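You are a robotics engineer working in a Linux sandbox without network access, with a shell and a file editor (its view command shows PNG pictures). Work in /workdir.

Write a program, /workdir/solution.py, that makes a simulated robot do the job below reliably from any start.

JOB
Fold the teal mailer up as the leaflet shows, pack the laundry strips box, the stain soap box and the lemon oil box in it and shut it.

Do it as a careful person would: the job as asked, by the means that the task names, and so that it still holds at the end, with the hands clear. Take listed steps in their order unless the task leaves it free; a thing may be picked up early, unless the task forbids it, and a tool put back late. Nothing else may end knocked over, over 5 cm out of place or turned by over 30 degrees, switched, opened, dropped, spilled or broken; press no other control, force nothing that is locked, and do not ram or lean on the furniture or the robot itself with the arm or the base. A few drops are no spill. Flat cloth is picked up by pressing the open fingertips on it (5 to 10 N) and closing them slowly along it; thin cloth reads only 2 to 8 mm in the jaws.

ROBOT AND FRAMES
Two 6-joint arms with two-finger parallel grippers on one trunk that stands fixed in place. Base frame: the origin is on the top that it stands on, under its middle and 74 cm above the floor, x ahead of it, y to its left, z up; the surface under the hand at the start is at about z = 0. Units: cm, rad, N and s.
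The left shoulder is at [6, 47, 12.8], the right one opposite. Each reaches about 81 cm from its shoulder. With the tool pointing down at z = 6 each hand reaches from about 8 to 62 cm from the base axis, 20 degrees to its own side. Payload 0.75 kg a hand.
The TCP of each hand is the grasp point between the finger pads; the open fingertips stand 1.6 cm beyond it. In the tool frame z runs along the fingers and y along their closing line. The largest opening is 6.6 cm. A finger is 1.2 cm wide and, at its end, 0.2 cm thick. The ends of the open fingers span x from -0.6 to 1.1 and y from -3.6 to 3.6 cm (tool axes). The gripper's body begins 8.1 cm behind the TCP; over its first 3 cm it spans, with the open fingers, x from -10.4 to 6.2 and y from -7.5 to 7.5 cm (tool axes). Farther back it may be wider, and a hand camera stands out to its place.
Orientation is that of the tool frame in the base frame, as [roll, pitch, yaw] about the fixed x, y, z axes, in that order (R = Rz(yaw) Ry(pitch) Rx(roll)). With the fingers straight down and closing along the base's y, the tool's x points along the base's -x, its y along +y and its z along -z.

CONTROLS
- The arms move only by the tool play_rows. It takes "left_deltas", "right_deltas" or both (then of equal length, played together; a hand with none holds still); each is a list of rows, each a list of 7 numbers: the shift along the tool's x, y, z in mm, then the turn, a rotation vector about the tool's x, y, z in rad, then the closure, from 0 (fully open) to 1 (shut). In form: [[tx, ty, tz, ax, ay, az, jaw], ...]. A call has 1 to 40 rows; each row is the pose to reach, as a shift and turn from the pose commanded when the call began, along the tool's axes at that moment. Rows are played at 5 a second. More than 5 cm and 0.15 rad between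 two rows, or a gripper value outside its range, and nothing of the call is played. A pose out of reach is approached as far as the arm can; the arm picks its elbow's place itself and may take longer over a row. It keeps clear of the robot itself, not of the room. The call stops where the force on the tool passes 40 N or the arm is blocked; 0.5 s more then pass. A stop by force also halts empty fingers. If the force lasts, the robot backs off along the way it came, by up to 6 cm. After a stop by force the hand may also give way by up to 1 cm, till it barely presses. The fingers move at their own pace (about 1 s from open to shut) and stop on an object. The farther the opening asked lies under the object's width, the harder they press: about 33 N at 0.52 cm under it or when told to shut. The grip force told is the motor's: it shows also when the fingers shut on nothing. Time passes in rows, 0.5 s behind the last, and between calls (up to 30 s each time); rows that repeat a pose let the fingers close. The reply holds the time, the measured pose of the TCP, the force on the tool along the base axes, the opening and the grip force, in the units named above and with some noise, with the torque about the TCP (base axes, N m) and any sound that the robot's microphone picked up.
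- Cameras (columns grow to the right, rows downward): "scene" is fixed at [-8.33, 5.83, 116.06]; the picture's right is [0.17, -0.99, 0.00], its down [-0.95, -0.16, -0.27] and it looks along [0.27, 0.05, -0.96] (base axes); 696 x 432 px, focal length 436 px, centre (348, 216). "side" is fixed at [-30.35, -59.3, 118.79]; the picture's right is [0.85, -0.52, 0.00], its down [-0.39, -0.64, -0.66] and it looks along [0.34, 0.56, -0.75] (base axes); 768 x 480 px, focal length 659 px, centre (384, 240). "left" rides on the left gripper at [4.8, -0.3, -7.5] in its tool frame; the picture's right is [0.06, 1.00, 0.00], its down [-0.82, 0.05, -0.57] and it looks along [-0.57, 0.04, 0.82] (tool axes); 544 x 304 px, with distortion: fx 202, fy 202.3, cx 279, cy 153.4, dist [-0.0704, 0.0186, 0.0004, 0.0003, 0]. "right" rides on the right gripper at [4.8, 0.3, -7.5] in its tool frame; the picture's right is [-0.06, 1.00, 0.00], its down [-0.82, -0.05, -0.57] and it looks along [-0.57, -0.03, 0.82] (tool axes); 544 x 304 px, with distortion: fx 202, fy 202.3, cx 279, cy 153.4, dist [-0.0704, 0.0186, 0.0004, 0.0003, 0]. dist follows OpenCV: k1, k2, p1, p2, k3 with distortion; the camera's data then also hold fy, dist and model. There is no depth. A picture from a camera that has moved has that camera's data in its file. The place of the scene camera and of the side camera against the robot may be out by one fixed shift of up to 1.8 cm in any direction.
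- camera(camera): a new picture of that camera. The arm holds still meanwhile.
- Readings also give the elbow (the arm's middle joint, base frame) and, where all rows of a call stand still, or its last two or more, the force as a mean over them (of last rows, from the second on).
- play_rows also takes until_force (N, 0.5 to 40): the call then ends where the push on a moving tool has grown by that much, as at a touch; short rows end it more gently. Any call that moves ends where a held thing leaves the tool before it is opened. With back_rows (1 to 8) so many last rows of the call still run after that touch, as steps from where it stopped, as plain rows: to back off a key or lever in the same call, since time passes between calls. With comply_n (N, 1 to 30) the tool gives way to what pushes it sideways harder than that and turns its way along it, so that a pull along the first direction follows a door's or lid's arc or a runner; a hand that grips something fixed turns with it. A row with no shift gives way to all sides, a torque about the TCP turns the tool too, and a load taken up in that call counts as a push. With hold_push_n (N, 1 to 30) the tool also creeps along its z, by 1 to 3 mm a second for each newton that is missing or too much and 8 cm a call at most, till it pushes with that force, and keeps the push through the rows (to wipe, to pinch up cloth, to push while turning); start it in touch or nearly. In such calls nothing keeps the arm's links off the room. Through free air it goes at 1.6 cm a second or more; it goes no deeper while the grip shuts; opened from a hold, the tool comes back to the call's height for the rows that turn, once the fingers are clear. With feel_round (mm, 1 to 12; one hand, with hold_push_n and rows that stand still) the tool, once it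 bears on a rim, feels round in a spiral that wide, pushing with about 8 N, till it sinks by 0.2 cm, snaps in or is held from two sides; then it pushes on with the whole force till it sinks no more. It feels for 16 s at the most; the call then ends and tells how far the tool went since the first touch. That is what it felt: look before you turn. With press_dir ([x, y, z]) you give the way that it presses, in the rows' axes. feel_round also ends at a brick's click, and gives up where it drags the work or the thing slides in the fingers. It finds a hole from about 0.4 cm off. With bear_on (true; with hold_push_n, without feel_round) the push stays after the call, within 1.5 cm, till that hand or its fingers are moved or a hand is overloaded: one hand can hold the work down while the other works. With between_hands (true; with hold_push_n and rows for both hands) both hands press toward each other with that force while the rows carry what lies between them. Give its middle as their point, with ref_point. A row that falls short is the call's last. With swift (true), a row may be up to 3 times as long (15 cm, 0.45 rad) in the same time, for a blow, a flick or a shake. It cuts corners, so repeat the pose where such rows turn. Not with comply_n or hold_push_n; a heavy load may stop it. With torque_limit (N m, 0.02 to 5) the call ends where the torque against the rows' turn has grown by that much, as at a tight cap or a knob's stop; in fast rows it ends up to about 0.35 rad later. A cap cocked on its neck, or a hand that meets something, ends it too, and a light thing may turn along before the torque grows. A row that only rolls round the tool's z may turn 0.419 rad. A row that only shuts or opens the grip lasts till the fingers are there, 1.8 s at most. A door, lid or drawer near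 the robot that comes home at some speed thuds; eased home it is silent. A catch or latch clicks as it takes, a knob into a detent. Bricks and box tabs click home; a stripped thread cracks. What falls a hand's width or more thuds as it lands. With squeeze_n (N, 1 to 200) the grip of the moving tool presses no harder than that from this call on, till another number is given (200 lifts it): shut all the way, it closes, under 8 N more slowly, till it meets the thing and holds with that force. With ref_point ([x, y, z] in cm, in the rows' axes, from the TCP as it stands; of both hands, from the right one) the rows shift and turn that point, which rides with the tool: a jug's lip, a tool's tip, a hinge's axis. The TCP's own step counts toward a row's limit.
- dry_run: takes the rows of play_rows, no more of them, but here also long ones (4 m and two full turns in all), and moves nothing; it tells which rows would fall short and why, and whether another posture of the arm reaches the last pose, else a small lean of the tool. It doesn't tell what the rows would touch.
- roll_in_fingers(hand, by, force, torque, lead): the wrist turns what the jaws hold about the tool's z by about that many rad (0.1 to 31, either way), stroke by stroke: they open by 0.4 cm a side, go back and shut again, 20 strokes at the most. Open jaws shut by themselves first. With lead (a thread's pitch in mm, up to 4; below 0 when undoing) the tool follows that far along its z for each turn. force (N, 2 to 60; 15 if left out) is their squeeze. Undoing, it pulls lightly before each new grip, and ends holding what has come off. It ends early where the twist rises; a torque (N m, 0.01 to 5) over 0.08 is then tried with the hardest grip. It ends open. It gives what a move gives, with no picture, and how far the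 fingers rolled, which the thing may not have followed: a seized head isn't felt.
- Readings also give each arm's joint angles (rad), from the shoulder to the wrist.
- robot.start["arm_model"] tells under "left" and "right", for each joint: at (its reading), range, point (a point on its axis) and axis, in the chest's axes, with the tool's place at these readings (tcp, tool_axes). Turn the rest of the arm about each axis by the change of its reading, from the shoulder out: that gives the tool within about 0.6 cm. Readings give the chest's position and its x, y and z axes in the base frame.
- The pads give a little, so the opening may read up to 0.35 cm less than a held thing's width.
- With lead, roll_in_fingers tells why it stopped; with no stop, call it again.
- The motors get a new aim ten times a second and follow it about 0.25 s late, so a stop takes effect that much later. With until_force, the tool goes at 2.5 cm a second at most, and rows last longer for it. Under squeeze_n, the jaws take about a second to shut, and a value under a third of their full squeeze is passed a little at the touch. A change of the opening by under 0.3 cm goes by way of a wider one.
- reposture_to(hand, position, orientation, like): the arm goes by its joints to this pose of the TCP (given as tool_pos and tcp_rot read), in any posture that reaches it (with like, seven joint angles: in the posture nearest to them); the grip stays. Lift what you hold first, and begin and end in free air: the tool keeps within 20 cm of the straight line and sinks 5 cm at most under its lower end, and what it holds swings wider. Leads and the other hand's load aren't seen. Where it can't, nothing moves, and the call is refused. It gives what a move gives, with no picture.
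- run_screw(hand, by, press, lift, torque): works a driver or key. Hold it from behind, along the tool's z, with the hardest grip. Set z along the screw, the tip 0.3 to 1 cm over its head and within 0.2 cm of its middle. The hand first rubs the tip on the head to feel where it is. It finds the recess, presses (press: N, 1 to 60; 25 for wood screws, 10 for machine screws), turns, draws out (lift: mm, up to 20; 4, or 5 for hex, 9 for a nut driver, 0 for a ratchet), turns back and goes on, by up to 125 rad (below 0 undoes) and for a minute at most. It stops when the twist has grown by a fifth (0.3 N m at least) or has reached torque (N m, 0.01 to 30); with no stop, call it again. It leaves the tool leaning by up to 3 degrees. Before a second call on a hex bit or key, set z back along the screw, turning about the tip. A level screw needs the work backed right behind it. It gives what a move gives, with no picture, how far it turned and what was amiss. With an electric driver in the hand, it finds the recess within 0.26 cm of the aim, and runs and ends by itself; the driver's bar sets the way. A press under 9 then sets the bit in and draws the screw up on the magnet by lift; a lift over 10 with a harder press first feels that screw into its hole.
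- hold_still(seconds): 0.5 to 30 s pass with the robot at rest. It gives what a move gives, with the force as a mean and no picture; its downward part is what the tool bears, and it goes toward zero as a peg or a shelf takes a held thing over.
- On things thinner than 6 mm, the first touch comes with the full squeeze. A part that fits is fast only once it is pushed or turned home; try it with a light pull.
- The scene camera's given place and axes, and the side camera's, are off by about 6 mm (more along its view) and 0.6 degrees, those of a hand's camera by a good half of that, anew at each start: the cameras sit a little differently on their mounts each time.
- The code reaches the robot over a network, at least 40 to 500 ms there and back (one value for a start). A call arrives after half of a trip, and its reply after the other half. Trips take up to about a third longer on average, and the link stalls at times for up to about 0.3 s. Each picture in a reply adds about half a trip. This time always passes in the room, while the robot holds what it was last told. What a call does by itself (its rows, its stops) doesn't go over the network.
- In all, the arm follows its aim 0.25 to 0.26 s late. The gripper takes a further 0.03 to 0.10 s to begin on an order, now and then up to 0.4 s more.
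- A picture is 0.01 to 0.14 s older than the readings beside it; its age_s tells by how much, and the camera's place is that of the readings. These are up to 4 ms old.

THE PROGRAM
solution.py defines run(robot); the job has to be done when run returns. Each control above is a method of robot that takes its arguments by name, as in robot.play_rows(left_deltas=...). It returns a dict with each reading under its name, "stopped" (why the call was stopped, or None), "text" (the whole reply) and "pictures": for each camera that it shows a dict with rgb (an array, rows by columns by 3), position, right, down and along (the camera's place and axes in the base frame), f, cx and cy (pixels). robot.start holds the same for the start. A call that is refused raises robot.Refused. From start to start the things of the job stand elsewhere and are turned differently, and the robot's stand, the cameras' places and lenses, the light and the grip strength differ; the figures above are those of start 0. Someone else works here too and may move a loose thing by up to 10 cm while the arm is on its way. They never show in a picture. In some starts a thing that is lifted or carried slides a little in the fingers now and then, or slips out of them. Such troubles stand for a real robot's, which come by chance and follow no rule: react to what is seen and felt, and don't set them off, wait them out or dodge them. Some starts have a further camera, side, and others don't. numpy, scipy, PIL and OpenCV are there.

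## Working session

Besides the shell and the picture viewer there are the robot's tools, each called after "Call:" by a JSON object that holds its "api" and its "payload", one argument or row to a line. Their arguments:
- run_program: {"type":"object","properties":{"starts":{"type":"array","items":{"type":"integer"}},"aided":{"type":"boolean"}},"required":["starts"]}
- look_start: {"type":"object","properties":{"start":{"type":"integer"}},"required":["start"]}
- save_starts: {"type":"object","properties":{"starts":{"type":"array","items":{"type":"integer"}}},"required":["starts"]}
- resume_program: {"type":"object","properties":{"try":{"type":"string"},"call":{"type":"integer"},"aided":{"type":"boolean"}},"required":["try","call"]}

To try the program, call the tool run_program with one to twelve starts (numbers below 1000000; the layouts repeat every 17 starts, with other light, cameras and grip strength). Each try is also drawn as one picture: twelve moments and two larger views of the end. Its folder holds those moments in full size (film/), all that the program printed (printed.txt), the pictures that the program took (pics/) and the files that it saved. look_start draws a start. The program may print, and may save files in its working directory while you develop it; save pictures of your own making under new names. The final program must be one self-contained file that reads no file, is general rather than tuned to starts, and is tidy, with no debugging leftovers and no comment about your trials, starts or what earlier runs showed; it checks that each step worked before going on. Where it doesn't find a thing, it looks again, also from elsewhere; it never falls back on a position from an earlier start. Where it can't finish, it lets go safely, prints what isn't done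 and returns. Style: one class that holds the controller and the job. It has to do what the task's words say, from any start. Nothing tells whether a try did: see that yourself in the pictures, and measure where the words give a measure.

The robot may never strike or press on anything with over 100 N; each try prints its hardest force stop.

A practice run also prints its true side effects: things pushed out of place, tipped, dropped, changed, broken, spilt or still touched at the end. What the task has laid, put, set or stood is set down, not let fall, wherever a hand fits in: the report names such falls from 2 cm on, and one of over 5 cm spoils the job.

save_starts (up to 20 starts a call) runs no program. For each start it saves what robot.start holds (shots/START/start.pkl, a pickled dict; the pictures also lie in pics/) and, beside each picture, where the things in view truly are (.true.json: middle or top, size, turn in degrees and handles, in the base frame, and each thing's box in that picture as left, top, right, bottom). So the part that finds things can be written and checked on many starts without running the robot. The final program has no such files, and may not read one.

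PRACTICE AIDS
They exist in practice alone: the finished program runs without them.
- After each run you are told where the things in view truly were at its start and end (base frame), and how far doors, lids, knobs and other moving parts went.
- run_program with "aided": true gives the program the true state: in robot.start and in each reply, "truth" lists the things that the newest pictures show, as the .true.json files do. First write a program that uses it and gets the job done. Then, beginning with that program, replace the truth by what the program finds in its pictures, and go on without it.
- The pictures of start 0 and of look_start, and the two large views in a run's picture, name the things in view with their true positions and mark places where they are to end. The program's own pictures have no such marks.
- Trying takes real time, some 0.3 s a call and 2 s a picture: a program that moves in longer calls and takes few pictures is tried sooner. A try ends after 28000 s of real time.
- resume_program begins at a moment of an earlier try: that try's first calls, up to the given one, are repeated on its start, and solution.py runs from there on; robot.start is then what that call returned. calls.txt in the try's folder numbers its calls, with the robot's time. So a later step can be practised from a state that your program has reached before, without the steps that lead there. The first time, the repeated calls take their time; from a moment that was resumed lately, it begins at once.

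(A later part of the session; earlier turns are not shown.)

```bash
cd /workdir; cat src/a_base.py src/b_arms.py
```

```text
"""Folds the teal mailer as its leaflet shows, packs the three boxes in it and shuts it.

Lengths are in cm and angles in degrees. The mailer's own frame starts at the middle of its base,
with u to its right, v toward the lid and z up; its place on the table is (x, y, yaw). A pose is
(point between the fingertips, tool rotation, jaw opening), and a path is a list of poses.
"""
import re
from collections import namedtuple
from functools import partial
from itertools import product

import cv2
import numpy as np
from scipy import ndimage
from scipy.spatial import cKDTree
from scipy.spatial.distance import cdist
from scipy.spatial.transform import Rotation

U, V, UP = np.eye(3)


# ---------------------------------------------------------------------------------------- geometry

def vec(*values):
    return np.array(values, float)


def sin(angle):
    return np.sin(np.radians(angle))


def cos(angle):
    return np.cos(np.radians(angle))


def atan2(y, x):
    return np.degrees(np.arctan2(y, x))


def wrap(angle):
    return (angle + 180) % 360 - 180


def length(vectors):
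    return np.linalg.norm(vectors, axis=-1)


def unit(vectors):
    return vectors / (length(vectors)[..., None] + 1e-12)


def dot(first, second):
    return (first * second).sum(-1)


def apply(rotation, vectors):
    return (rotation @ vectors[..., None])[..., 0]


def turn(axis, angle):
    """Rotation matrices about a unit axis, for one angle or an array of them."""
    skew, angle = np.cross(np.eye(3), axis), np.asarray(angle, float)[..., None, None]
    return np.eye(3) + sin(angle) * skew + (1 - cos(angle)) * (skew @ skew)


def slope(azimuth, elevation):
    """Unit vector toward the given azimuth and elevation."""
    return vec(cos(azimuth) * cos(elevation), sin(azimuth) * cos(elevation), sin(elevation))


def tool(fingers, x):
    """Tool rotation with z along `fingers` and the camera's side as near to `x` as can be."""
    z = unit(fingers)
    x = unit(x - z * (x @ z))
    return np.column_stack([x, np.cross(z, x), z])


def moved(pose, by=(0, 0, 0), back=0, opening=None):
    """The pose shifted, drawn back along the fingers, or with another opening."""
    return pose[0] + by - pose[1][:, 2] * back, pose[1], pose[2] if opening is None else opening


def swung(pose, pivot, axis, angle):
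    rotation = turn(axis, angle)
    return pivot + rotation @ (pose[0] - pivot), rotation @ pose[1], pose[2]


def dense(path, step=2.0, step_turn=5.0):
    """Points, rotations and openings along a path, at most the given steps apart."""
    rows = [path[0]]
    for (p0, r0, w0), (p1, r1, w1) in zip(path, path[1:]):
        change = Rotation.from_matrix(r0.T @ r1).as_rotvec(degrees=True)
        count = max(1, int(np.ceil(max(length(p1 - p0) / step, length(change) / step_turn) - 1e-6)))
        rows += [(p0 + (p1 - p0) * t, r0 @ turn(unit(change), length(change) * t), w0 + (w1 - w0) * t)
                 for t in np.arange(1, count + 1) / count]
    return tuple(np.array(column, float) for column in zip(*rows))


def placed(points, place):
    """Points (n, 3) of the mailer's frame in the base frame, for one place or an array of them."""
    return points @ np.swapaxes(turn(UP, place[..., 2]), -1, -2) + (place * (1, 1, 0))[..., None, :]


# ---------------------------------------------------------------------------------------- the arms

HANDS = ('left', 'right')
OTHER = {'left': 'right', 'right': 'left'}
SHOULDER = {'left': vec(6, 47, 12.8), 'right': vec(6, -47, 12.8)}
JOINT_SIGN = {'left': vec(-1, 1, 1, -1, 1, -1), 'right': np.ones(6)}
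UPPER_ARM, FOREARM, WRIST_TO_TIP, TCP_TO_TIP, ELBOW_OFFSET = 30.585, 30.0, 21.6, 1.6, 11.23
JOINT_LOW = vec(-172, -100, 30, -171, -102, -171)
JOINT_HIGH = vec(172, 67, 158, 171, 123, 171)
WIDE = 6.6
CAMERA_AT = vec(4.8, 0, -9.1)
SIGHT = vec(-sin(20), 0, cos(20))

# How far a joint stays behind its command, in degrees: by friction, and per N m of weight or push.
FRICTION = vec(.14, .11, .13, .2, .29, .17)
FRICTION_PER_WEIGHT = vec(0, .10, .11, .2, 0, .3)
SAG_PER_WEIGHT = vec(0, .15, .14, .57, .48, .72)
GIVE_PER_PUSH = vec(.19, .19, .19, .57, .57, .72)

# Spheres (x, y, z from the fingertips, radius) round one finger and round the rest of the hand.
FINGER = vec((0, .1, -.4, .5), (0, .5, -1.8, .8), (0, .7, -3.3, 1.1), (0, 1, -5, 1.4), (0, 1.2, -7, 1.7))
BODY = vec((-9, 0, -13.4, 3), (-5, 0, -14.1, 1.8), (5.4, 0, -9.8, 1.2), (-1, 0, -13.1, 3.3),
           (-1, 0, -17.6, 3.3), (0, 0, -21.6, 3.6),
           *((x, y, -10.2, 1.4) for x in (-.8, 1.8) for y in (-6.6, -4.6, -2.6, 2.6, 4.6, 6.6)))
HAND_RADII = np.r_[np.repeat(FINGER[:, 3], 2), BODY[:, 3]]
ARM_RADII = np.r_[HAND_RADII, np.full(5, 3.8)]

# Spread of the errors that are measured anew at each start: for each arm its joint offsets and its
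# camera's shift and turn, then the shift and turn of the scene camera.
ERROR_SPREAD = np.r_[np.tile((1.5, 1, 1, 2, 2.5, 2, .3, .3, .6, .4, .4, .4), 2), 1.2, 1.2, 1.5, .7, .7, .7]
ERRORS_OF = {'left': slice(0, 12), 'right': slice(12, 24), 'scene': slice(24, 30)}


def forward(hand, joints):
    """Fingertip point, tool rotation, and a point on and the direction of each joint's axis."""
    q = np.moveaxis(joints, -1, 0)
    plane = turn(UP, q[0])
    fore = plane @ turn(V, q[1] + q[2])
    roll = fore @ turn(UP, q[3])
    rotation = roll @ turn(V, q[4]) @ turn(UP, q[5])
    elbow = SHOULDER[hand] + UPPER_ARM * (plane @ turn(V, q[1] + ELBOW_OFFSET))[..., 2]
    wrist = elbow + FOREARM * fore[..., 2]
    shoulder = np.broadcast_to(SHOULDER[hand], elbow.shape)
    pivots = np.stack([shoulder, shoulder, elbow, wrist, wrist, wrist], -2)
    axes = np.stack([plane[..., 2], plane[..., 1], plane[..., 1], fore[..., 2], roll[..., 1],
                     rotation[..., 2]], -2)
    return wrist + WRIST_TO_TIP * rotation[..., 2], rotation, pivots, axes


def inverse(hand, points, rotations):
    """Joint angles (2, ..., n, 6) along paths of n poses for both wrist postures, and their slack.

    The slack is the distance in degrees from the nearest joint limit or awkward posture.
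    """
    wrist = points - WRIST_TO_TIP * rotations[..., 2] - SHOULDER[hand]
    radius = length(wrist[..., :2])
    stretch = (dot(wrist, wrist) - UPPER_ARM ** 2 - FOREARM ** 2) / (2 * UPPER_ARM * FOREARM)
    bend = np.degrees(np.arccos(np.clip(stretch, -1, 1)))
    lean = atan2(radius, wrist[..., 2]) - atan2(FOREARM * sin(bend), UPPER_ARM + FOREARM * cos(bend))
    heading = atan2(wrist[..., 1], wrist[..., 0])
    rest = turn(V, -lean - bend) @ turn(UP, -heading) @ rotations
    pitch = np.degrees(np.arccos(np.clip(rest[..., 2, 2], -1, 1)))
    joints = np.stack([heading, lean - ELBOW_OFFSET, bend + ELBOW_OFFSET,
                       atan2(rest[..., 1, 2], rest[..., 0, 2]), pitch,
                       atan2(rest[..., 2, 1], -rest[..., 2, 0])], -1)
    flipped = wrap(joints * (1, 1, 1, 1, -1, 1) + (0, 0, 0, 180, 0, 180))
    joints = np.unwrap(np.stack([joints, flipped]), period=360, axis=-2)
    slack = np.minimum(joints - JOINT_LOW, JOINT_HIGH - joints).min(-1)
    awkward = np.minimum(np.minimum(pitch - 14, 2 * (radius - 17)), 200 * (1 - stretch))
    return joints, np.minimum(slack, awkward)


def hand_spheres(points, rotations, openings):
    """Centres of the spheres of HAND_RADII, from the fingertips back."""
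    mirror = np.tile(vec((1, 1, 1), (1, -1, 1)), (len(FINGER), 1))
    half = np.asarray(openings, float)[..., None, None] / 2
    fingers = (np.repeat(FINGER[:, :3], 2, axis=0) + half * V) * mirror
    back = np.swapaxes(rotations, -1, -2)
    return points[..., None, :] + np.concatenate([fingers @ back, BODY[:, :3] @ back], -2)


def arm_spheres(hand, joints, opening):
    """Centres of the spheres of ARM_RADII: the hand's, then the forearm's."""
    tip, rotation, pivots, _ = forward(hand, joints)
    elbow, wrist = pivots[..., 2:3, :], pivots[..., 3:4, :]
    forearm = wrist + (elbow - wrist) * np.linspace(.2, 1, 5)[:, None]
    return np.concatenate([hand_spheres(tip, rotation, opening), forearm], -2)


def gap_between(first, second, radii):
    """Least gap between two stacks of sphere centres that have the same radii."""
    gaps = cdist(first.reshape(-1, 3), second.reshape(-1, 3)).reshape(-1, len(radii), second.size // 3)
    return (gaps - radii[:, None] - np.resize(radii, second.size // 3)).min()


# -------------------------------------------------------------------------------------- the mailer

MID = 0.15                       # half the card's thickness
HALF_U, HALF_V = 10.33, 6.4      # half the base
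WALL, WALL_TOP, INNER_WALL, FRONT_WALL = 7.09, 0.67, 6.7, 6.9
LID_HINGE, TUCK_HINGE, WING_HINGE, EAR_HINGE = 13.5, 25.97, 9.2, 10.0
SIDES = (1, -1)                  # right, left


def blank_panels():
    """Each panel of the flat blank: its parent, a point on its hinge, the hinge's axis, its outline."""
    def both(half):
        return half + [(-u, v) for u, v in half[::-1]]

    def mirrored(outline, across, along=1):
        return [(across * u, along * v) for u, v in outline][::across * along]

    ear = [(10, 6.75), (15.4, 6.75), (15.75, 7.1), (15.75, 11.7), (13.45, 12.95), (10, 13.2)]
    wing = [(9.2, 13.9), (10.6, 14.35), (11.45, 14.8), (12.7, 15.8), (13.8, 17.1), (14.7, 18.4),
            (15.2, 19.2), (15.2, 23.2), (9.2, 25.3)]
    panels = {
        'base': (None, (0, 0), U, both([(10.33, -6.4), (10.33, 6.4)])),
        'front': ('base', (0, -HALF_V), -U,
                  both([(.01, -12.3), (.7, -12.6), (1, -13.3), (10, -13.3), (10, -6.4)])),
        'back': ('base', (0, HALF_V), U, both([(10, 6.4), (10, 13.5)])),
        'lid': ('back', (0, LID_HINGE), U, both([(9.2, 13.5), (9.2, 25.97)])),
        'tuck': ('lid', (0, TUCK_HINGE), U,
                 both([(8.65, 25.97), (8.65, 30.4), (8.4, 31.4), (7.7, 32.1), (6.65, 32.4)])),
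    }
    for side in SIDES:
        for name, parent, hinge, outline in (
                ('outer', 'base', 10.33, [(10.33, -6.45), (17.42, -6.45), (17.42, 6.45), (10.33, 6.45)]),
                ('top', ('outer', side), 17.42, [(17.42, -6.1), (18.09, -6.1), (18.09, 6.1), (17.42, 6.1)]),
                ('inner', ('top', side), 18.09, [(18.09, -6.05), (24.8, -5.75), (24.8, 5.75), (18.09, 6.05)]),
                ('front ear', 'front', EAR_HINGE, mirrored(ear, 1, -1)),
                ('back ear', 'back', EAR_HINGE, ear),
                ('wing', 'lid', WING_HINGE, wing)):
            panels[name, side] = (parent, (side * hinge, 0), -side * V, mirrored(outline, side))
    return {name: (parent, vec(*pivot, MID), axis, np.c_[outline, np.full(len(outline), MID)])
            for name, (parent, pivot, axis, outline) in panels.items()}


PANELS = blank_panels()
NAMES = list(PANELS)
HINGES = NAMES[1:]
PANEL_MAP = np.full((700, 700), -1, np.int32)
for _number, _panel in enumerate(PANELS.values()):
    cv2.fillPoly(PANEL_MAP, [np.int32((_panel[3][:, :2] + 35) * 160 - 8)], _number, shift=4)


def panel_at(points):
    """Number of the panel that covers each point of the flat blank, or -1."""
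    cells = np.clip((points[..., :2] + 35) * 10, 0, 699).astype(int)
    return PANEL_MAP[cells[..., 1], cells[..., 0]]


def blank_samples():
    """Points along all edges with their outward normals and panels, and points all over the faces."""
    edges = []
    for number, (_, _, _, outline) in enumerate(PANELS.values()):
        for start, end in zip(outline, np.roll(outline, -1, axis=0)):
            count = max(1, int(length(end - start) / .8))
            normal = np.cross(unit(end - start), UP)
            edges += [(start + (end - start) * (k + .5) / count, normal, number) for k in range(count)]
    faces = vec(*product(np.arange(-24.5, 25, 1.4), np.arange(-12.7, 33, 1.4), [MID]))
    return *(np.array(column) for column in zip(*edges)), faces[panel_at(faces) >= 0]


EDGE, EDGE_NORMAL, EDGE_PANEL, FACE = blank_samples()
EDGE_IS_CUT = panel_at(EDGE + .17 * EDGE_NORMAL) < 0
FACE_PANEL = panel_at(FACE)
CARD, CARD_PANEL = np.r_[EDGE, FACE], np.r_[EDGE_PANEL, FACE_PANEL]


def panel_frames(angles):
    """Rotation and shift of each panel from the flat blank to the mailer with these hinge angles."""
    frames = {'base': (np.eye(3), np.zeros(3))}
    for name in HINGES:
        parent, pivot, axis, _ = PANELS[name]
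        (rotation, shift), fold = frames[parent], turn(axis, angles[name])
        frames[name] = rotation @ fold, shift + rotation @ (pivot - fold @ pivot)
    return tuple(np.array(column) for column in zip(*frames.values()))


def folded(frames, points, panels):
    return apply(frames[0][panels], points) + frames[1][panels]


def card_distance(frames, eye, points):
    """How far from the eye the ray to each point first meets the card; infinite where it doesn't."""
    rotations, shifts = frames
    eyes = apply(np.swapaxes(rotations, 1, 2), eye - shifts)[:, None]
    rays = unit(points - eye) @ rotations
    distance = (MID - eyes[..., 2]) / (rays[..., 2] + 1e-9)
    met = panel_at(eyes + rays * distance[..., None]) == np.arange(len(NAMES))[:, None]
    return np.where(met & (distance > 0), distance, np.inf).min(0)


# A wall is worked in the upright plane across its hinge, in (inward, up) coordinates.

def along(angle):
    """Direction of a wall that is raised by this angle."""
    return vec(-cos(angle), sin(angle))


def outside(angle):
    """Normal of the outer face of a wall that is raised by this angle."""
    return vec(-sin(angle), -cos(angle))


def on_wall(angle, radius, offset=0.):
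    return vec(0, MID) + radius * along(angle) + offset * outside(angle)


def on_inner_wall(outer, top, rolled, radius):
    """Point on the inner side wall, which is `rolled` against the outer one by way of the wall top."""
    return on_wall(outer, WALL) + WALL_TOP * along(outer + top) + radius * along(outer + rolled)


def section(origin, inward, flip):
    """Maker of poses in the plane across a hinge; `flip` tells which way the camera faces."""
    axis = np.cross(UP, inward)

    def pose(point, elevation, opening=0., finger=0, slant=0):
        """`point` lies between the fingers, or at the tip of the outer (1) or inner (-1) one."""
        point = point - finger * outside(elevation) * opening / 2
        rotation = turn(axis, elevation - 90) @ tool(axis * sin(slant) - UP * cos(slant), flip * axis)
        return origin + inward * point[0] + UP * point[1], rotation, opening
    return pose


# ------------------------------------------------------------------------ the boxes and the room

# Size of each box, where its middle goes across the mailer, and how it leans as it is set down.
BOXES = {'laundry strips': (vec(10, 5.4, 1.6), 5.2, 14),
         'stain soap': (vec(7.8, 4.8, 1.7), -5.5, -14),
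         'lemon oil': (vec(8.2, 3.6, 1.7), -0.3, 0)}
BOX_V = 0.5
BOARD_TOP = 0.9

CELL, ROOM_CORNER, ROOM_CELLS = 1.25, vec(-65, -80, 0), (116, 129, 34)
FEET = vec((0, 0, 5.5), (6, 47, 10), (6, -47, 10))      # x, y and radius of what the robot stands on

# One way for a hand to do its part of a step, in the mailer's frame.
Way = namedtuple('Way', 'hand stages poses spheres margin dislike')


class MailerJob:
    """Controller and job.

    A step that is interrupted or doesn't take is let go of, looked at and tried again
    (InterruptedError); one that can't be done ends the job (RuntimeError).
    """

    def __init__(self, robot):
        self.robot, self.reading = robot, robot.start
        self.random = np.random.default_rng(0)
        self.errors = np.zeros(len(ERROR_SPREAD))
        self.certainty = np.diag(ERROR_SPREAD ** -2.)
        self.aim = {hand: self.joints(hand) for hand in HANDS}
        self.opening = {hand: self.width(hand) for hand in HANDS}
        self.last_way = {hand: np.zeros(6) for hand in HANDS}
        self.sent = {}               # TCP pose last commanded
        self.watching = {}           # place of the mailer that a parked hand looks at
        self.engaged = []            # hands that are at or in the work
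        self.clicked = False
        self.place = np.zeros(3)
        self.angle = dict.fromkeys(HINGES, 0.)
        self.latched = []            # sides whose wall is finished
        self.boxes = {}              # name: x, y, yaw, height of the top
        self.packed = {}             # name: u, v, yaw in the mailer
        self.survey_views = []
        self.room = None             # distance from everything else on the table
        self.stations = None         # places of the mailer to choose from
        self.hand_at = None          # the hand on each side of the mailer

    # ------------------------------------------------------------------------------- moving an arm

    def call(self, control, **arguments):
        self.reading = getattr(self.robot, control)(**arguments)
        self.clicked |= 'click' in str(self.reading.get('heard'))
        short = any('out of reach' in key for key in self.reading)
        return self.reading.get('stopped') or ('a pose was out of reach' if short else None)

    def width(self, hand):
        return self.reading[hand + '_grip_width']

    def offsets(self, hand):
        return self.errors[ERRORS_OF[hand]][:6]

    def joints(self, hand):
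        """The arm's true joint angles."""
        read = np.degrees(np.delete(self.reading[hand + '_joint angles'], 2))
        return read * JOINT_SIGN[hand] + self.offsets(hand)

    def pose(self, hand):
        """The pose that the hand was last sent to."""
        return *forward(hand, self.aim[hand])[:2], self.opening[hand]

    def command(self, hand, joints, push=0):
        """TCP poses to send so that the soft arm truly passes these joint angles, pushing down."""
        tip, rotation, pivots, axes = forward(hand, joints)

        def torque(point, force):
            return dot(axes, np.cross(point[:, None] - pivots, -UP)) * force / 100

        weight = (torque(pivots[:, 1:3].mean(1), 7.8) * (1, 1, 0, 0, 0, 0)
                  + torque(pivots[:, 2:4].mean(1), 6.9) * (1, 1, 1, 0, 0, 0)
                  + torque(tip + rotation @ vec(-.8, 0, -13.6), 8.8))
        ways = []
        for row in joints:
            self.last_way[hand] = np.clip(self.last_way[hand] + (row - self.aim[hand]) / .17, -1, 1)
            self.aim[hand] = row
            ways.append(self.last_way[hand])
        tip, rotation, _, _ = forward(hand, (
            joints - self.offsets(hand) - SAG_PER_WEIGHT * weight + GIVE_PER_PUSH * torque(tip, push)
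            + ways * (FRICTION + FRICTION_PER_WEIGHT * abs(weight))))
        return tip - TCP_TO_TIP * rotation[..., 2], rotation

    def reposture(self, hand, joints, splits=2):
        """Moves straight in joint space, in halves where the robot won't do it at once."""
        start = self.aim[hand]
        (point,), (rotation,) = self.command(hand, joints[None])
        try:
            stopped = self.call('reposture_to', hand=hand, position=point.tolist(),
                                orientation=Rotation.from_matrix(rotation).as_euler('xyz').tolist(),
                                like=np.insert(np.radians(joints * JOINT_SIGN[hand]), 2, 0).tolist())
        except self.robot.Refused as refusal:
            self.aim[hand] = start
            if not splits:
                raise InterruptedError(str(refusal)) from refusal
            half = (start + joints) / 2
            half[4] = np.copysign(max(abs(half[4]), 18), half[4])
            self.reposture(hand, half, splits - 1)
            self.reposture(hand, joints, splits - 1)
            return
        self.sent[hand] = point, rotation
        if stopped:
            self.aim[hand] = self.joints(hand)
            raise InterruptedError(stopped)

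    def follow(self, hand, path, push=0, step=1.5, fragile=False):
        """Runs a path of the base frame, pressing down with `push` newtons where it touches.

        Card that slips from the fingers is no reason to stop, unless the load is `fragile`.
        """
        self.watching.pop(hand, None)
        points, rotations, openings = (part[1:] for part in dense([self.pose(hand)] + path, step, 4.5))
        joints = min(inverse(hand, points, rotations)[0], key=lambda way: length(way[0] - self.aim[hand]))
        for first in range(0, len(joints), 32):
            rows = slice(first, first + 32)
            (origin, axes), (shifts, turns) = self.sent[hand], self.command(hand, joints[rows], push)
            deltas = np.c_[(shifts - origin) @ axes * 10, Rotation.from_matrix(axes.T @ turns).as_rotvec(),
                           np.clip(1 - openings[rows] / WIDE, 0, 1)]
            stopped = self.call('play_rows', **{hand + '_deltas': deltas.tolist()})
            self.sent[hand], self.opening[hand] = (shifts[-1], turns[-1]), openings[rows][-1]
            if stopped:
                row = re.search(r'row (\d+)', stopped)
                reached = min(first + int(row.group(1)), len(joints)) - 1 if row else first
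                self.opening[hand] = openings[reached]
                if fragile or 'left the tool' not in stopped or OTHER[hand] + ' hand' in stopped:
                    raise InterruptedError(stopped)
                self.reposture(hand, self.joints(hand))
                self.follow(hand, list(zip(points, rotations, openings))[reached:], push, step)
                return

    def work(self, hand, path, **manner):
        """Runs a path of the mailer's frame."""
        self.follow(hand, self.on_table(path), **manner)

    def on_table(self, path, place=None):
        place = self.place if place is None else place
        return [(placed(point[None], place)[0], turn(UP, place[2]) @ rotation, opening)
                for point, rotation, opening in path]

    def jaws(self, hand, opening, squeeze=200):
        row = [0.] * 6 + [float(np.clip(1 - opening / WIDE, 0, 1))]
        stopped = self.call('play_rows', **{hand + '_deltas': [row, row]}, squeeze_n=squeeze)
        self.opening[hand] = min(opening, WIDE)
        if stopped and 'left the tool' not in stopped:
            raise InterruptedError(stopped)
        if stopped:
            self.reposture(hand, self.aim[hand])

    def withdraw(self, hand, distance=8):
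        """Stops pressing, lets go of whatever is in the jaws and draws the fingers out."""
        if self.width(hand) > self.opening[hand] + .1:
            self.follow(hand, [self.pose(hand)])
            self.jaws(hand, self.width(hand) + 3)
        pose = moved(self.pose(hand), .5 * UP)
        self.follow(hand, [pose, moved(pose, back=distance)], step=2.5)
        self.engaged.remove(hand)

    def let_go(self):
        """After a mishap: takes the hands out from wherever they have got to."""
        for hand in self.engaged[::-1]:
            for _ in range(3):
                try:
                    self.reposture(hand, self.joints(hand))
                    self.withdraw(hand)
                    break
                except InterruptedError as snag:
                    print(f'The {hand} hand met something on its way out: {snag}')
        self.engaged = []
        self.watching = {}

    # ------------------------------------------------------------------------- keeping out of harm

    def card(self, angles=None, without=()):
        """Points all over the mailer in its own frame, optionally with other hinge angles."""
        points = folded(panel_frames({**self.angle, **(angles or {})}), CARD, CARD_PANEL)
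        return points[~np.isin(CARD_PANEL, [NAMES.index(name) for name in without])]

    def room_at(self, points):
        cells = np.clip(np.rint((points - ROOM_CORNER) / CELL).astype(int), 0, np.subtract(ROOM_CELLS, 1))
        return self.room[cells[..., 0], cells[..., 1], cells[..., 2]]

    def clearance(self, hand, opening, coming=()):
        """Function that tells how far the arm at given joint angles stays from all it could hit.

        `coming` holds the other arm's spheres at poses that it is about to take.
        """
        card = cKDTree(placed(self.card(), self.place))
        other = np.concatenate([arm_spheres(OTHER[hand], self.aim[OTHER[hand]], self.opening[OTHER[hand]]),
                                *coming[::len(coming) // 8 + 1]])

        def gap(joints):
            centres = arm_spheres(hand, joints, opening)
            apart = (cdist(centres.reshape(-1, 3), other) - np.resize(ARM_RADII, len(other))).min(-1)
            apart = apart.reshape(centres.shape[:-1]) - 1
            room = self.room_at(centres)
            room[..., -3:] = np.inf                      # the elbow is always over the arm's own foot
            nearest = np.minimum.reduce([card.query(centres)[0] - .3, apart, room, centres[..., 2] - 1])
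            return (nearest - ARM_RADII).min(-1)
        return gap

    def transit(self, hand, goal, opening=None, margin=2.5):
        """Takes the arm through free air to the given joint angles."""
        start, opening = self.aim[hand], self.opening[hand] if opening is None else opening
        gap = self.clearance(hand, max(opening, self.opening[hand], self.width(hand)))

        def safety(way):
            joints = np.concatenate([np.linspace(a, b, int(abs(b - a).max() / 5) + 8)
                                     for a, b in zip(way, way[1:])])
            gaps, travel = gap(joints), np.r_[0, np.cumsum(length(np.diff(forward(hand, joints)[0], axis=0)))]
            from_ends = np.minimum(gaps[0] + .25 * travel, gaps[-1] + .25 * (travel[-1] - travel)) - .4
            return (gaps - np.minimum(from_ends, margin)).min()

        def detour(point, spread):
            via = point + spread * (self.random.normal(0, (12, 10, 12, 12, 12, 20)) - (0, 14, 0, 0, 0, 0))
            via[4] = np.copysign(max(abs(via[4]), 18), via[4])
            return np.clip(via, JOINT_LOW + 5, JOINT_HIGH - 5)

        best = safety([start, goal]), [start, goal]
        for spread in np.linspace(.4, 2, 150):
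            if best[0] >= 0:
                break
            shares = ([.5], [.15], [.85], [0, 1], [.1, .5, .9])[self.random.integers(5)]
            way = [start, *(detour(start + (goal - start) * share, spread) for share in shares), goal]
            if inverse(hand, *forward(hand, np.array(way[1:-1]))[:2])[1].max(0).min() > -5:
                best = max(best, (safety(way), way), key=lambda option: option[0])
        self.watching.pop(hand, None)
        for joints in best[1][1:]:
            self.reposture(hand, joints)
        if abs(opening - self.opening[hand]) > .05:
            self.jaws(hand, opening)
        return best[0]

    def posture(self, hand, path):
        """Joint angles along a path of the base frame, in the better wrist posture, and their slack."""
        joints, slack = inverse(hand, *dense(path)[:2])
        slack = slack.min(-1)
        better = np.argmax(np.minimum(slack, 15) - .005 * length(joints[:, 0] - self.aim[hand]))
        return joints[better], slack[better]

    def approach(self, hand, path):
        """Brings the hand to the first pose of a path, in a posture from which it can run it all."""
        self.transit(hand, self.posture(hand, path)[0][0], path[0][2])
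```

```bash
cd /workdir; cat src/c_eyes.py
```

```text
    # ------------------------------------------------------------------------------------ pictures

    def shoot(self, camera):
        """A new picture, with the layers that the searches read."""
        picture = self.robot.camera(camera=camera)['pictures'][camera]
        red, green, blue = cv2.split(cv2.GaussianBlur(picture['rgb'].astype(np.float32), (0, 0), .6))
        cyan = (green + blue) / 2 - red
        teal = (cyan - 1.5 * np.maximum(blue - green - 6, 0)) / (green + 12)
        hue = np.log(np.dstack([red + 4, blue + 4]) / (green[..., None] + 4))
        warm = (abs(hue - (.06, -.22)).max(-1) < .13) & (green > 50)
        light = np.median(green[warm]) if warm.any() else 140
        not_robot = (green > .6 * light) | ((teal < -.08) & (green > 35))
        view = {'camera': camera, 'picture': picture, 'teal': teal, 'cyan': cyan, 'hue': hue, 'warm': warm,
                'light': green / light, 'open': not_robot.astype(np.float32),
                'evidence': np.where(teal > .22, .6, -1. * not_robot),
                'read': self.joints(camera) - self.offsets(camera) if camera in HANDS else None}
        view['stand'] = self.camera_stand(view, self.errors)
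        return view

    @staticmethod
    def camera_stand(view, errors):
        """True position and axes of a view's camera, given the robot's errors."""
        picture, camera = view['picture'], view['camera']
        eye, axes = vec(*picture['position']), np.column_stack([picture[k] for k in ('right', 'down', 'along')])
        error = errors[ERRORS_OF[camera]]
        twist = turn(unit(error[-3:]), length(error[-3:]))
        if camera == 'scene':
            return eye + error[:3], twist @ axes
        (read_tip, tip), (read, rotation), _, _ = forward(camera, view['read'] + np.outer((0, 1), error[:6]))
        return tip + rotation @ ((eye - read_tip) @ read + error[6:9]), rotation @ twist @ read.T @ axes

    @staticmethod
    def pixels(view, points, stand=None):
        """Column and row at which points of the base frame show; far off the picture if they don't."""
        picture, (eye, axes) = view['picture'], stand or view['stand']
        x, y, depth = np.moveaxis((points - eye) @ axes, -1, 0)
        x, y = x / np.maximum(depth, .1), y / np.maximum(depth, .1)
        k1, k2, p1, p2, _ = picture.get('dist', np.zeros(5))
        square = np.minimum(x * x + y * y, 4)
        scale = 1 + k1 * square + k2 * square ** 2
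        column = picture['f'] * (x * scale + 2 * p1 * x * y + p2 * (square + 2 * x * x))
        row = picture.get('fy', picture['f']) * (y * scale + 2 * p2 * x * y + p1 * (square + 2 * y * y))
        pixels = np.stack([column + picture['cx'] - .5, row + picture['cy'] - .5], -1)
        return np.where(((depth > 1) & (square < 4))[..., None], pixels, -999.)

    @staticmethod
    def sample(layer, pixels, order=1):
        """Values of a picture's layer; 0 off the picture."""
        return ndimage.map_coordinates(layer, [pixels[..., 1], pixels[..., 0]], order=order, output=float)

    # ------------------------------------------------------------------ finding the mailer in them

    def locate(self, views, span, span_yaw, unsure=()):
        """Coarse search round the present place; tells which share of the model then lies on teal."""
        loose = []
        for name in HINGES:
            if name in unsure or PANELS[name][0] in loose:
                loose.append(name)
        points = self.random.permutation(self.card(without=loose))

        def evidence(places, count):
            return np.concatenate([self.sample(view['evidence'], self.pixels(view, placed(points[:count], places)), 0)
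                                   for view in views], -1)

        shifts = np.arange(-span, span + 1, 2)
        places = self.place + vec(*product(shifts, shifts, np.arange(-span_yaw, span_yaw + 1, 6)))
        for count, keep, step in ((80, 150, 1), (200, 12, .5), (400, 3, .25), (400, 1, 0)):
            scores = np.concatenate([evidence(part, count).mean(-1)
                                     for part in np.array_split(places, len(places) // 4000 + 1)])
            scores -= .02 * np.tanh(length((places - self.place) * (1, 1, .3)) / 3)
            best = places[np.argsort(-scores)[:keep]]
            places = (best[:, None] + step * vec(*product((-1, 0, 1), (-1, 0, 1), (-3, 0, 3)))).reshape(-1, 3)
        self.place = best[0]
        seen = evidence(self.place, 400)
        return (seen > 0).sum() / max((seen != 0).sum(), 120)

    def expected_edges(self, view, frames):
        """Edges of the model that this view should show.

        They are steps from teal to the background, or lines: brown cut edges with teal behind them.
        Gives their points on the flat blank, panels, which are lines, pixels and outward directions.
        """
        eye = (view['stand'][0] - self.place * (1, 1, 0)) @ turn(UP, self.place[2])
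        points, rotations = folded(frames, EDGE, EDGE_PANEL), frames[0][EDGE_PANEL]
        outward, sight = apply(rotations, EDGE_NORMAL), unit(points - eye)
        facing, tangent = dot(sight, rotations[..., 2]), np.cross(outward, rotations[..., 2])
        across = unit(np.cross(tangent, sight))
        across *= np.where(dot(across, outward) < 0, -1, 1)[:, None]
        probes = np.r_[points - .5 * outward, points + .55 * across, points + across]
        inner, *beyond = card_distance(frames, eye, probes).reshape(3, -1)
        visible = inner > length(points - .5 * outward - eye) - .2
        step = visible & np.isinf(beyond).all(0) & (abs(facing) > .2)
        line = (visible & EDGE_IS_CUT & (dot(sight, outward) < -.4) & np.isfinite(beyond).all(0)
                & (np.min(beyond, 0) > length(points - eye) + 1))
        chosen = step | line
        flat = (EDGE - np.outer(step * np.sign(facing) * MID, UP))[chosen]
        points = folded(frames, flat, EDGE_PANEL[chosen])
        pixel, onward, aside = self.pixels(view, placed(
            points + .05 * np.stack([0 * points, tangent[chosen], across[chosen]]), self.place))
        normal = unit((onward - pixel)[:, ::-1] * (1, -1))
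        normal *= np.sign(dot(normal, aside - pixel))[:, None]
        return flat, EDGE_PANEL[chosen], line[chosen], pixel, normal

    def support(self, views, angles):
        """How well the views bear out the edges of a mailer with these hinge angles."""
        frames, total = panel_frames({**self.angle, **angles}), 0
        for view in views:
            _, _, line, pixel, normal = self.expected_edges(view, frames)
            profile = pixel + vec(-2.5, -1, 0, 1, 2.5)[:, None, None] * normal
            teal, clear = self.sample(view['teal'], profile), self.sample(view['open'], profile)
            dip = 2 * (np.minimum(teal[0], teal[4]) - teal[1:4].min(0))
            drop = (teal[0] - teal[4]) * clear[4]
            on_card = teal[0] > .22
            hidden = np.where(on_card, (teal[4] < .22) & (clear[4] < .5), clear[0] < .5)
            total += np.where(on_card, np.clip(np.where(line, dip, drop), 0, .35) - .08, -.3)[~hidden].sum()
        return total

    def match_edges(self, view, frames, reach):
        """The expected edges that are found within `reach` cm, with where they truly are."""
        flat, panels, line, pixel, normal = self.expected_edges(view, frames)
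        scale = view['picture']['f'] / length(placed(folded(frames, flat, panels), self.place) - view['stand'][0])
        limit = np.clip(reach * scale, 2, 30)[:, None]
        offsets = np.arange(-3, 2 * limit.max(initial=2) + 3.6, .5) - np.ceil(limit.max(initial=2))
        profile = pixel[:, None] + offsets[:, None] * normal[:, None]
        teal, cyan, clear = (np.lib.stride_tricks.sliding_window_view(self.sample(view[layer], profile), 13, 1)
                             for layer in ('teal', 'cyan', 'open'))
        middle = offsets[6:-6]
        drop = (teal[..., 5] - teal[..., 7]) * (teal[..., 12] < .12) * (clear[..., 12] > .9)
        dip = (np.minimum(teal[..., 0], teal[..., 12]) - teal[..., 6]) * (teal[..., 12] > .28)
        strength = np.where(line[:, None], dip - .03, drop) * (teal[..., 0] > .28) * (abs(middle) <= limit)
        rows, best = np.arange(len(flat)), np.argmax(strength * (1 - .4 * abs(middle) / limit), 1)
        teal, cyan = teal[rows, best], cyan[rows, best]
        share = np.clip((cyan - cyan[:, 12:]) / np.maximum(cyan[:, :1] - cyan[:, 12:], 1), 0, 1)
        depth = np.maximum(np.minimum(teal[:, :1], teal[:, 12:]) - teal, 1e-6)
        fine = np.where(line, depth @ np.linspace(-3, 3, 13) / depth.sum(1), .5 * share[:, 1:12].sum(1) - 2.75)
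        found = strength[rows, best] > .04
        matches = (flat, panels, pixel + (middle[best] + fine)[:, None] * normal,
                   normal / np.hypot(.6, .1 * scale)[:, None])
        return [part[found] for part in matches]

    def fit(self, views, reaches=(1.2, .7, .5), learn=False, loose=True):
        """Fits the model's edges to the views: its place and hinges, or its place and the robot's errors."""
        state = prior = np.r_[self.place, self.errors if learn else list(self.angle.values())]
        firmness = np.diag(np.r_[.05, .05, .005, np.full(len(state) - 3, 5. ** -2 if loose else 1e4)])
        if learn:
            firmness[3:, 3:] = self.certainty

        def misfit(values):
            frames = panel_frames(self.angle if learn else dict(zip(HINGES, values[3:])))
            return np.concatenate([
                dot(self.pixels(view, placed(folded(frames, flat, panels), values[:3]),
                                self.camera_stand(view, values[3:]) if learn else None) - pixel, normal)
                for view, (flat, panels, pixel, normal) in zip(views, matches)])

        for reach in reaches:
            matches = [self.match_edges(view, panel_frames(self.angle), reach) for view in views]
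            start, base = state, misfit(state)
            slopes = np.column_stack([(misfit(state + nudge) - base) / .01 for nudge in .01 * np.eye(len(state))])
            slopes[abs(slopes).max(1) > 500] = 0
            for _ in range(8):
                residual = base + slopes @ (state - start)
                weighted = slopes.T / 6 / (1 + (residual / max(1, 1.5 * reach)) ** 2)
                information = weighted @ slopes + firmness
                state = state - np.linalg.solve(information, weighted @ residual + firmness @ (state - prior))
            self.place = state[:3]
            if learn:
                self.errors = state[3:]
                for view in views:
                    view['stand'] = self.camera_stand(view, self.errors)
            else:
                self.angle = dict(zip(HINGES, state[3:]))
        if learn:
            self.certainty = np.linalg.inv(np.linalg.inv(information)[3:, 3:])
        return len(residual), np.median(abs(residual)) if len(residual) else np.inf

    def track(self, views, unsure=()):
        """Updates the model. `unsure` holds lists of options for the hinges that may have moved."""
        names = {name for options in unsure for name in options[0]}
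        before = self.place
        if self.locate(views, 4, 12, names) < .85:
            self.place = before
            if self.locate(views, 16, 66, names) < .6:
                raise InterruptedError('the mailer is not to be seen')
        for _ in range(2 if unsure else 0):
            for options in unsure:
                self.angle.update(max(options, key=lambda angles: self.support(views, angles)))
            self.fit(views, (1.2, .7))
        self.fit(views)

    @staticmethod
    def between(hinge, low, high):
        """Options for one hinge, in steps that move its far edge by a few pixels."""
        return [{hinge: angle} for angle in np.arange(low, high, 1.5 if hinge in ('back', 'lid') else 3.5)]

    def viewpoints(self, hand, target, distances=(34, 41), elevations=(40, 50, 62), rolls=(0, -45, 45), coming=()):
        """Reachable, safe postures from which the hand's camera sees the target, and their settings."""
        settings = vec(*product(range(0, 360, 15), elevations, distances, rolls))
        toward = np.array([slope(azimuth, elevation) for azimuth, elevation, _, _ in settings])
        rotations = np.array([tool(-out, -UP) @ turn(UP, roll) @ tool(SIGHT, U).T
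                              for out, roll in zip(toward, settings[:, 3])])
        tips = target + toward * settings[:, 2:3] - rotations @ CAMERA_AT
        joints, slack = inverse(hand, tips[:, None], rotations[:, None])
        joints, slack = joints[0, :, 0], slack[0, :, 0]
        gaps = self.clearance(hand, WIDE, coming)(joints)
        worth = np.minimum(slack / 10, gaps / 4)
        good = worth >= min(1, worth.max() - .2)
        return joints[good], settings[good]

    def park(self, hand, coming=()):
        """Puts the hand out of the way, where it sees into the mailer from its own side."""
        if (hand in self.watching and length((self.watching[hand] - self.place) * (1, 1, .2)) < 5
                and self.clearance(hand, WIDE, coming)(self.aim[hand]) > 2):
            return
        card = placed(self.card(), self.place)
        target = (card.mean(0) + self.place * (1, 1, 0)) / 2
        joints, settings = self.viewpoints(hand, target, coming=coming)
        azimuth, elevation, distance, roll = settings.T
        shoulder = atan2(*(SHOULDER[hand] - target)[1::-1])
        cost = ((wrap(azimuth - shoulder) / 40) ** 2 + (wrap(azimuth - self.place[2] + 90) / 70) ** 2
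                + abs(elevation - 50) / 20 + distance / 20 + abs(roll) / 60)
        self.transit(hand, joints[np.argmin(cost)], WIDE)
        self.watching[hand] = self.place

    def look(self, *unsure):
        """Parks the free hands and measures the mailer."""
        for hand in HANDS:
            if hand not in self.engaged:
                self.park(hand)
        self.track([self.shoot(camera) for camera in ('scene', *HANDS)], unsure)

    def look_again(self, *unsure):
        """Looks after a mishap, from other places too if the mailer doesn't show."""
        for _ in range(3):
            try:
                return self.look(*unsure)
            except InterruptedError as snag:
                print(f'Looking again: {snag}')
                hand = self.random.choice(HANDS)
                self.transit(hand, self.random.choice(self.viewpoints(hand, self.place * (1, 1, 0), (45,))[0]))
        raise RuntimeError('the mailer is lost from sight')

    def glance(self):
        """Measures the mailer from where the hands are; it must still be about where it was."""
        before = self.place
        self.track([self.shoot(camera) for camera in ('scene', *HANDS)])
        if length((self.place - before) * (1, 1, .25)) > 2.5:
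            raise InterruptedError('the mailer has moved')

    # ---------------------------------------------------------------- taking stock at the beginning

    def find_blank(self):
        """Finds the flat blank, from other postures of the arms too if they hide it."""
        for swing in (0, 25, -25):
            for hand in HANDS if swing else ():
                self.reposture(hand, self.aim[hand] + vec(swing * np.sign(SHOULDER[hand][1]), -8, 0, 0, 0, 0))
            view, guesses = self.shoot('scene'), []
            for yaw in range(-180, 180, 60):
                self.place = vec(10, 0, yaw)
                self.locate([view], 44, 30)
                guesses.append((self.fit([view], (1.5, .8), loose=False)[0], tuple(self.place)))
            matches, self.place = max(guesses)[0], vec(*max(guesses)[1])
            if matches > 80:
                return view
        raise RuntimeError('the mailer was not found')

    def calibrate(self, count, reaches):
        """Measures the errors of the arms and cameras on the flat blank, seen from many postures."""
        for _ in range(3):
            views, before = [self.shoot('scene')], (self.errors, self.certainty)
            self.locate(views, 12, 30)
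            place = self.place
            for hand in HANDS:
                target = placed(vec(0, 4, 0)[None], self.place)[0]
                joints, _ = self.viewpoints(hand, target, (30, 38), (45, 60, 78), range(-180, 180, 45))
                chosen = [joints[np.argmin(length(joints - self.aim[hand]))]]
                while len(chosen) < count:
                    chosen.append(joints[np.argmax(cdist(joints, chosen, w=(4, 2, 2, 1, 2, .3)).min(1))])
                for posture in sorted(chosen, key=lambda row: row[5]):
                    self.transit(hand, posture, WIDE, 4)
                    views.append(self.shoot(hand))
                self.park(hand)
                views += [self.shoot(hand), self.shoot('scene')]
            self.locate(views[-1:], 12, 30)
            if length((self.place - place) * (1, 1, .3)) < 1.5:
                matches, misfit = self.fit(views, reaches, learn=True)
                if matches > 400 and misfit < .8:
                    self.note_bare_table(views)
                    return
            self.errors, self.certainty = before
        raise RuntimeError('the cameras could not be calibrated on the blank')

    def table_hue(self, view):
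        """The table's colour in this view."""
        ground = vec(*product(self.place[0] + np.arange(-14, 24, 1.5), np.arange(-40, 40, 1.5), [0]))
        pixels = self.pixels(view, ground)
        columns, rows = np.rint(pixels[self.sample(view['warm'], pixels, 0) > 0]).astype(int).T
        return np.median(view['hue'][rows, columns], axis=0) if len(rows) > 20 else vec(.06, -.21)

    def note_bare_table(self, views):
        """Keeps for each view where it shows nothing but the table and the flat blank."""
        for view in views:
            hue = cv2.GaussianBlur(view['hue'], (0, 0), 1.2)
            bare = (length(hue - self.table_hue(view)) < .055) & (view['light'] > .4)
            blank = self.pixels(view, placed(CARD, self.place))
            blank = np.int32(blank[blank[:, 0] > -990])
            if len(blank):
                over_blank = cv2.fillConvexPoly(np.zeros(bare.shape, np.uint8), cv2.convexHull(blank), 1) > 0
                bare |= ndimage.binary_dilation((view['teal'] > .22) & over_blank, iterations=4)
            self.survey_views.append((view, ndimage.binary_erosion(bare, iterations=2)))

    def map_room(self, trusted=True):
        """Carves the free space out of the room along the lines of sight to the bare table.

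        An untrusted map rests on one picture; what is black in it, as the arms are, counts as low.
        """
        cells = ROOM_CORNER + CELL * np.stack(np.indices(ROOM_CELLS), -1)
        free = np.zeros(ROOM_CELLS, bool)
        for view, bare in self.survey_views:
            view['stand'] = self.camera_stand(view, self.errors)
            pixels = self.pixels(view, cells)
            free |= self.sample(bare, pixels, 0) > 0
            if not trusted:
                black = ndimage.binary_dilation((view['light'] < .7) & ~view['warm'], iterations=4)
                free |= (self.sample(black, pixels, 0) > 0) & (cells[..., 2] > 10)
        height = ndimage.median_filter((np.cumsum(free, 2) == 0).sum(2), 3)
        solid = np.arange(ROOM_CELLS[2]) < height[..., None]
        solid |= length(cells[..., :2]) < 3.5
        for x, y, radius in FEET:
            solid |= (length(cells[..., :2] - (x, y)) < radius) & (cells[..., 2] < 7)
        self.room = CELL * (ndimage.distance_transform_edt(~solid) - ndimage.distance_transform_edt(solid)
                            + solid - .5)

    # --------------------------------------------------------------------------- finding the boxes

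    def box_layer(self, view, name):
        """1 where the picture has the box's colour, -1 where it hasn't."""
        red, blue = np.moveaxis(view['hue'] - self.table_hue(view), -1, 0)
        likeness = {'laundry strips': np.minimum((blue - .33) / .06, (-red - .17) / .06),
                    'lemon oil': np.minimum((-blue - .4) / .15, (view['light'] - .45) / .1),
                    'stain soap': np.minimum.reduce([(blue - red - .1) / .04, (red + .3) / .06,
                                                     (.2 - blue) / .04, (view['light'] - .75) / .15])}
        return np.clip(likeness[name], -1, 1)

    def find_box(self, name, views, centre, span, step, floors):
        """Best match of the box's top within `span` of `centre`: (x, y, yaw, top), and its score."""
        size, layers = BOXES[name][0], [self.box_layer(view, name) for view in views]
        band, half = max(.45, 2 * step), int(8 / step)
        grid = np.stack(np.meshgrid(*[np.arange(-int(span / step) - half, int(span / step) + half + 1) * step] * 2), -1)
        stamp = np.stack(np.meshgrid(*[np.arange(-half, half + 1) * step] * 2), -1)
        best = -np.inf, None
        for floor in floors:
            points = np.dstack([grid + centre[:2], np.full(grid.shape[:2], floor + size[2])])
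            seen = np.float32(np.mean([self.sample(layer, self.pixels(view, points))
                                       for view, layer in zip(views, layers)], axis=0))
            lettering = cv2.getStructuringElement(cv2.MORPH_ELLIPSE, (int(.8 / step) * 2 + 1,) * 2)
            seen = cv2.morphologyEx(seen, cv2.MORPH_CLOSE, lettering)

            def match(yaw):
                beyond = (abs(stamp @ turn(UP, yaw)[:2, :2]) - size[:2] / 2).max(-1)
                inner = np.clip(-beyond / step, 0, 1) * (.15 + np.exp(-(beyond / band) ** 2))
                outer = np.clip(beyond / step, 0, 1) * np.exp(-(beyond / band) ** 2)
                kernel = np.float32(inner / inner.sum() - outer / outer.sum()) / 2
                _, score, _, (column, row) = cv2.minMaxLoc(cv2.matchTemplate(seen, kernel, cv2.TM_CCORR))
                return score, (*points[row + half, column + half, :2], yaw, floor + size[2])

            yaw = max(map(match, range(0, 180, 6)))[1][2]
            best = max(best, *map(match, yaw + np.arange(-4, 4.1, .5)), key=lambda option: option[0])
        return vec(*best[1]), best[0]
```

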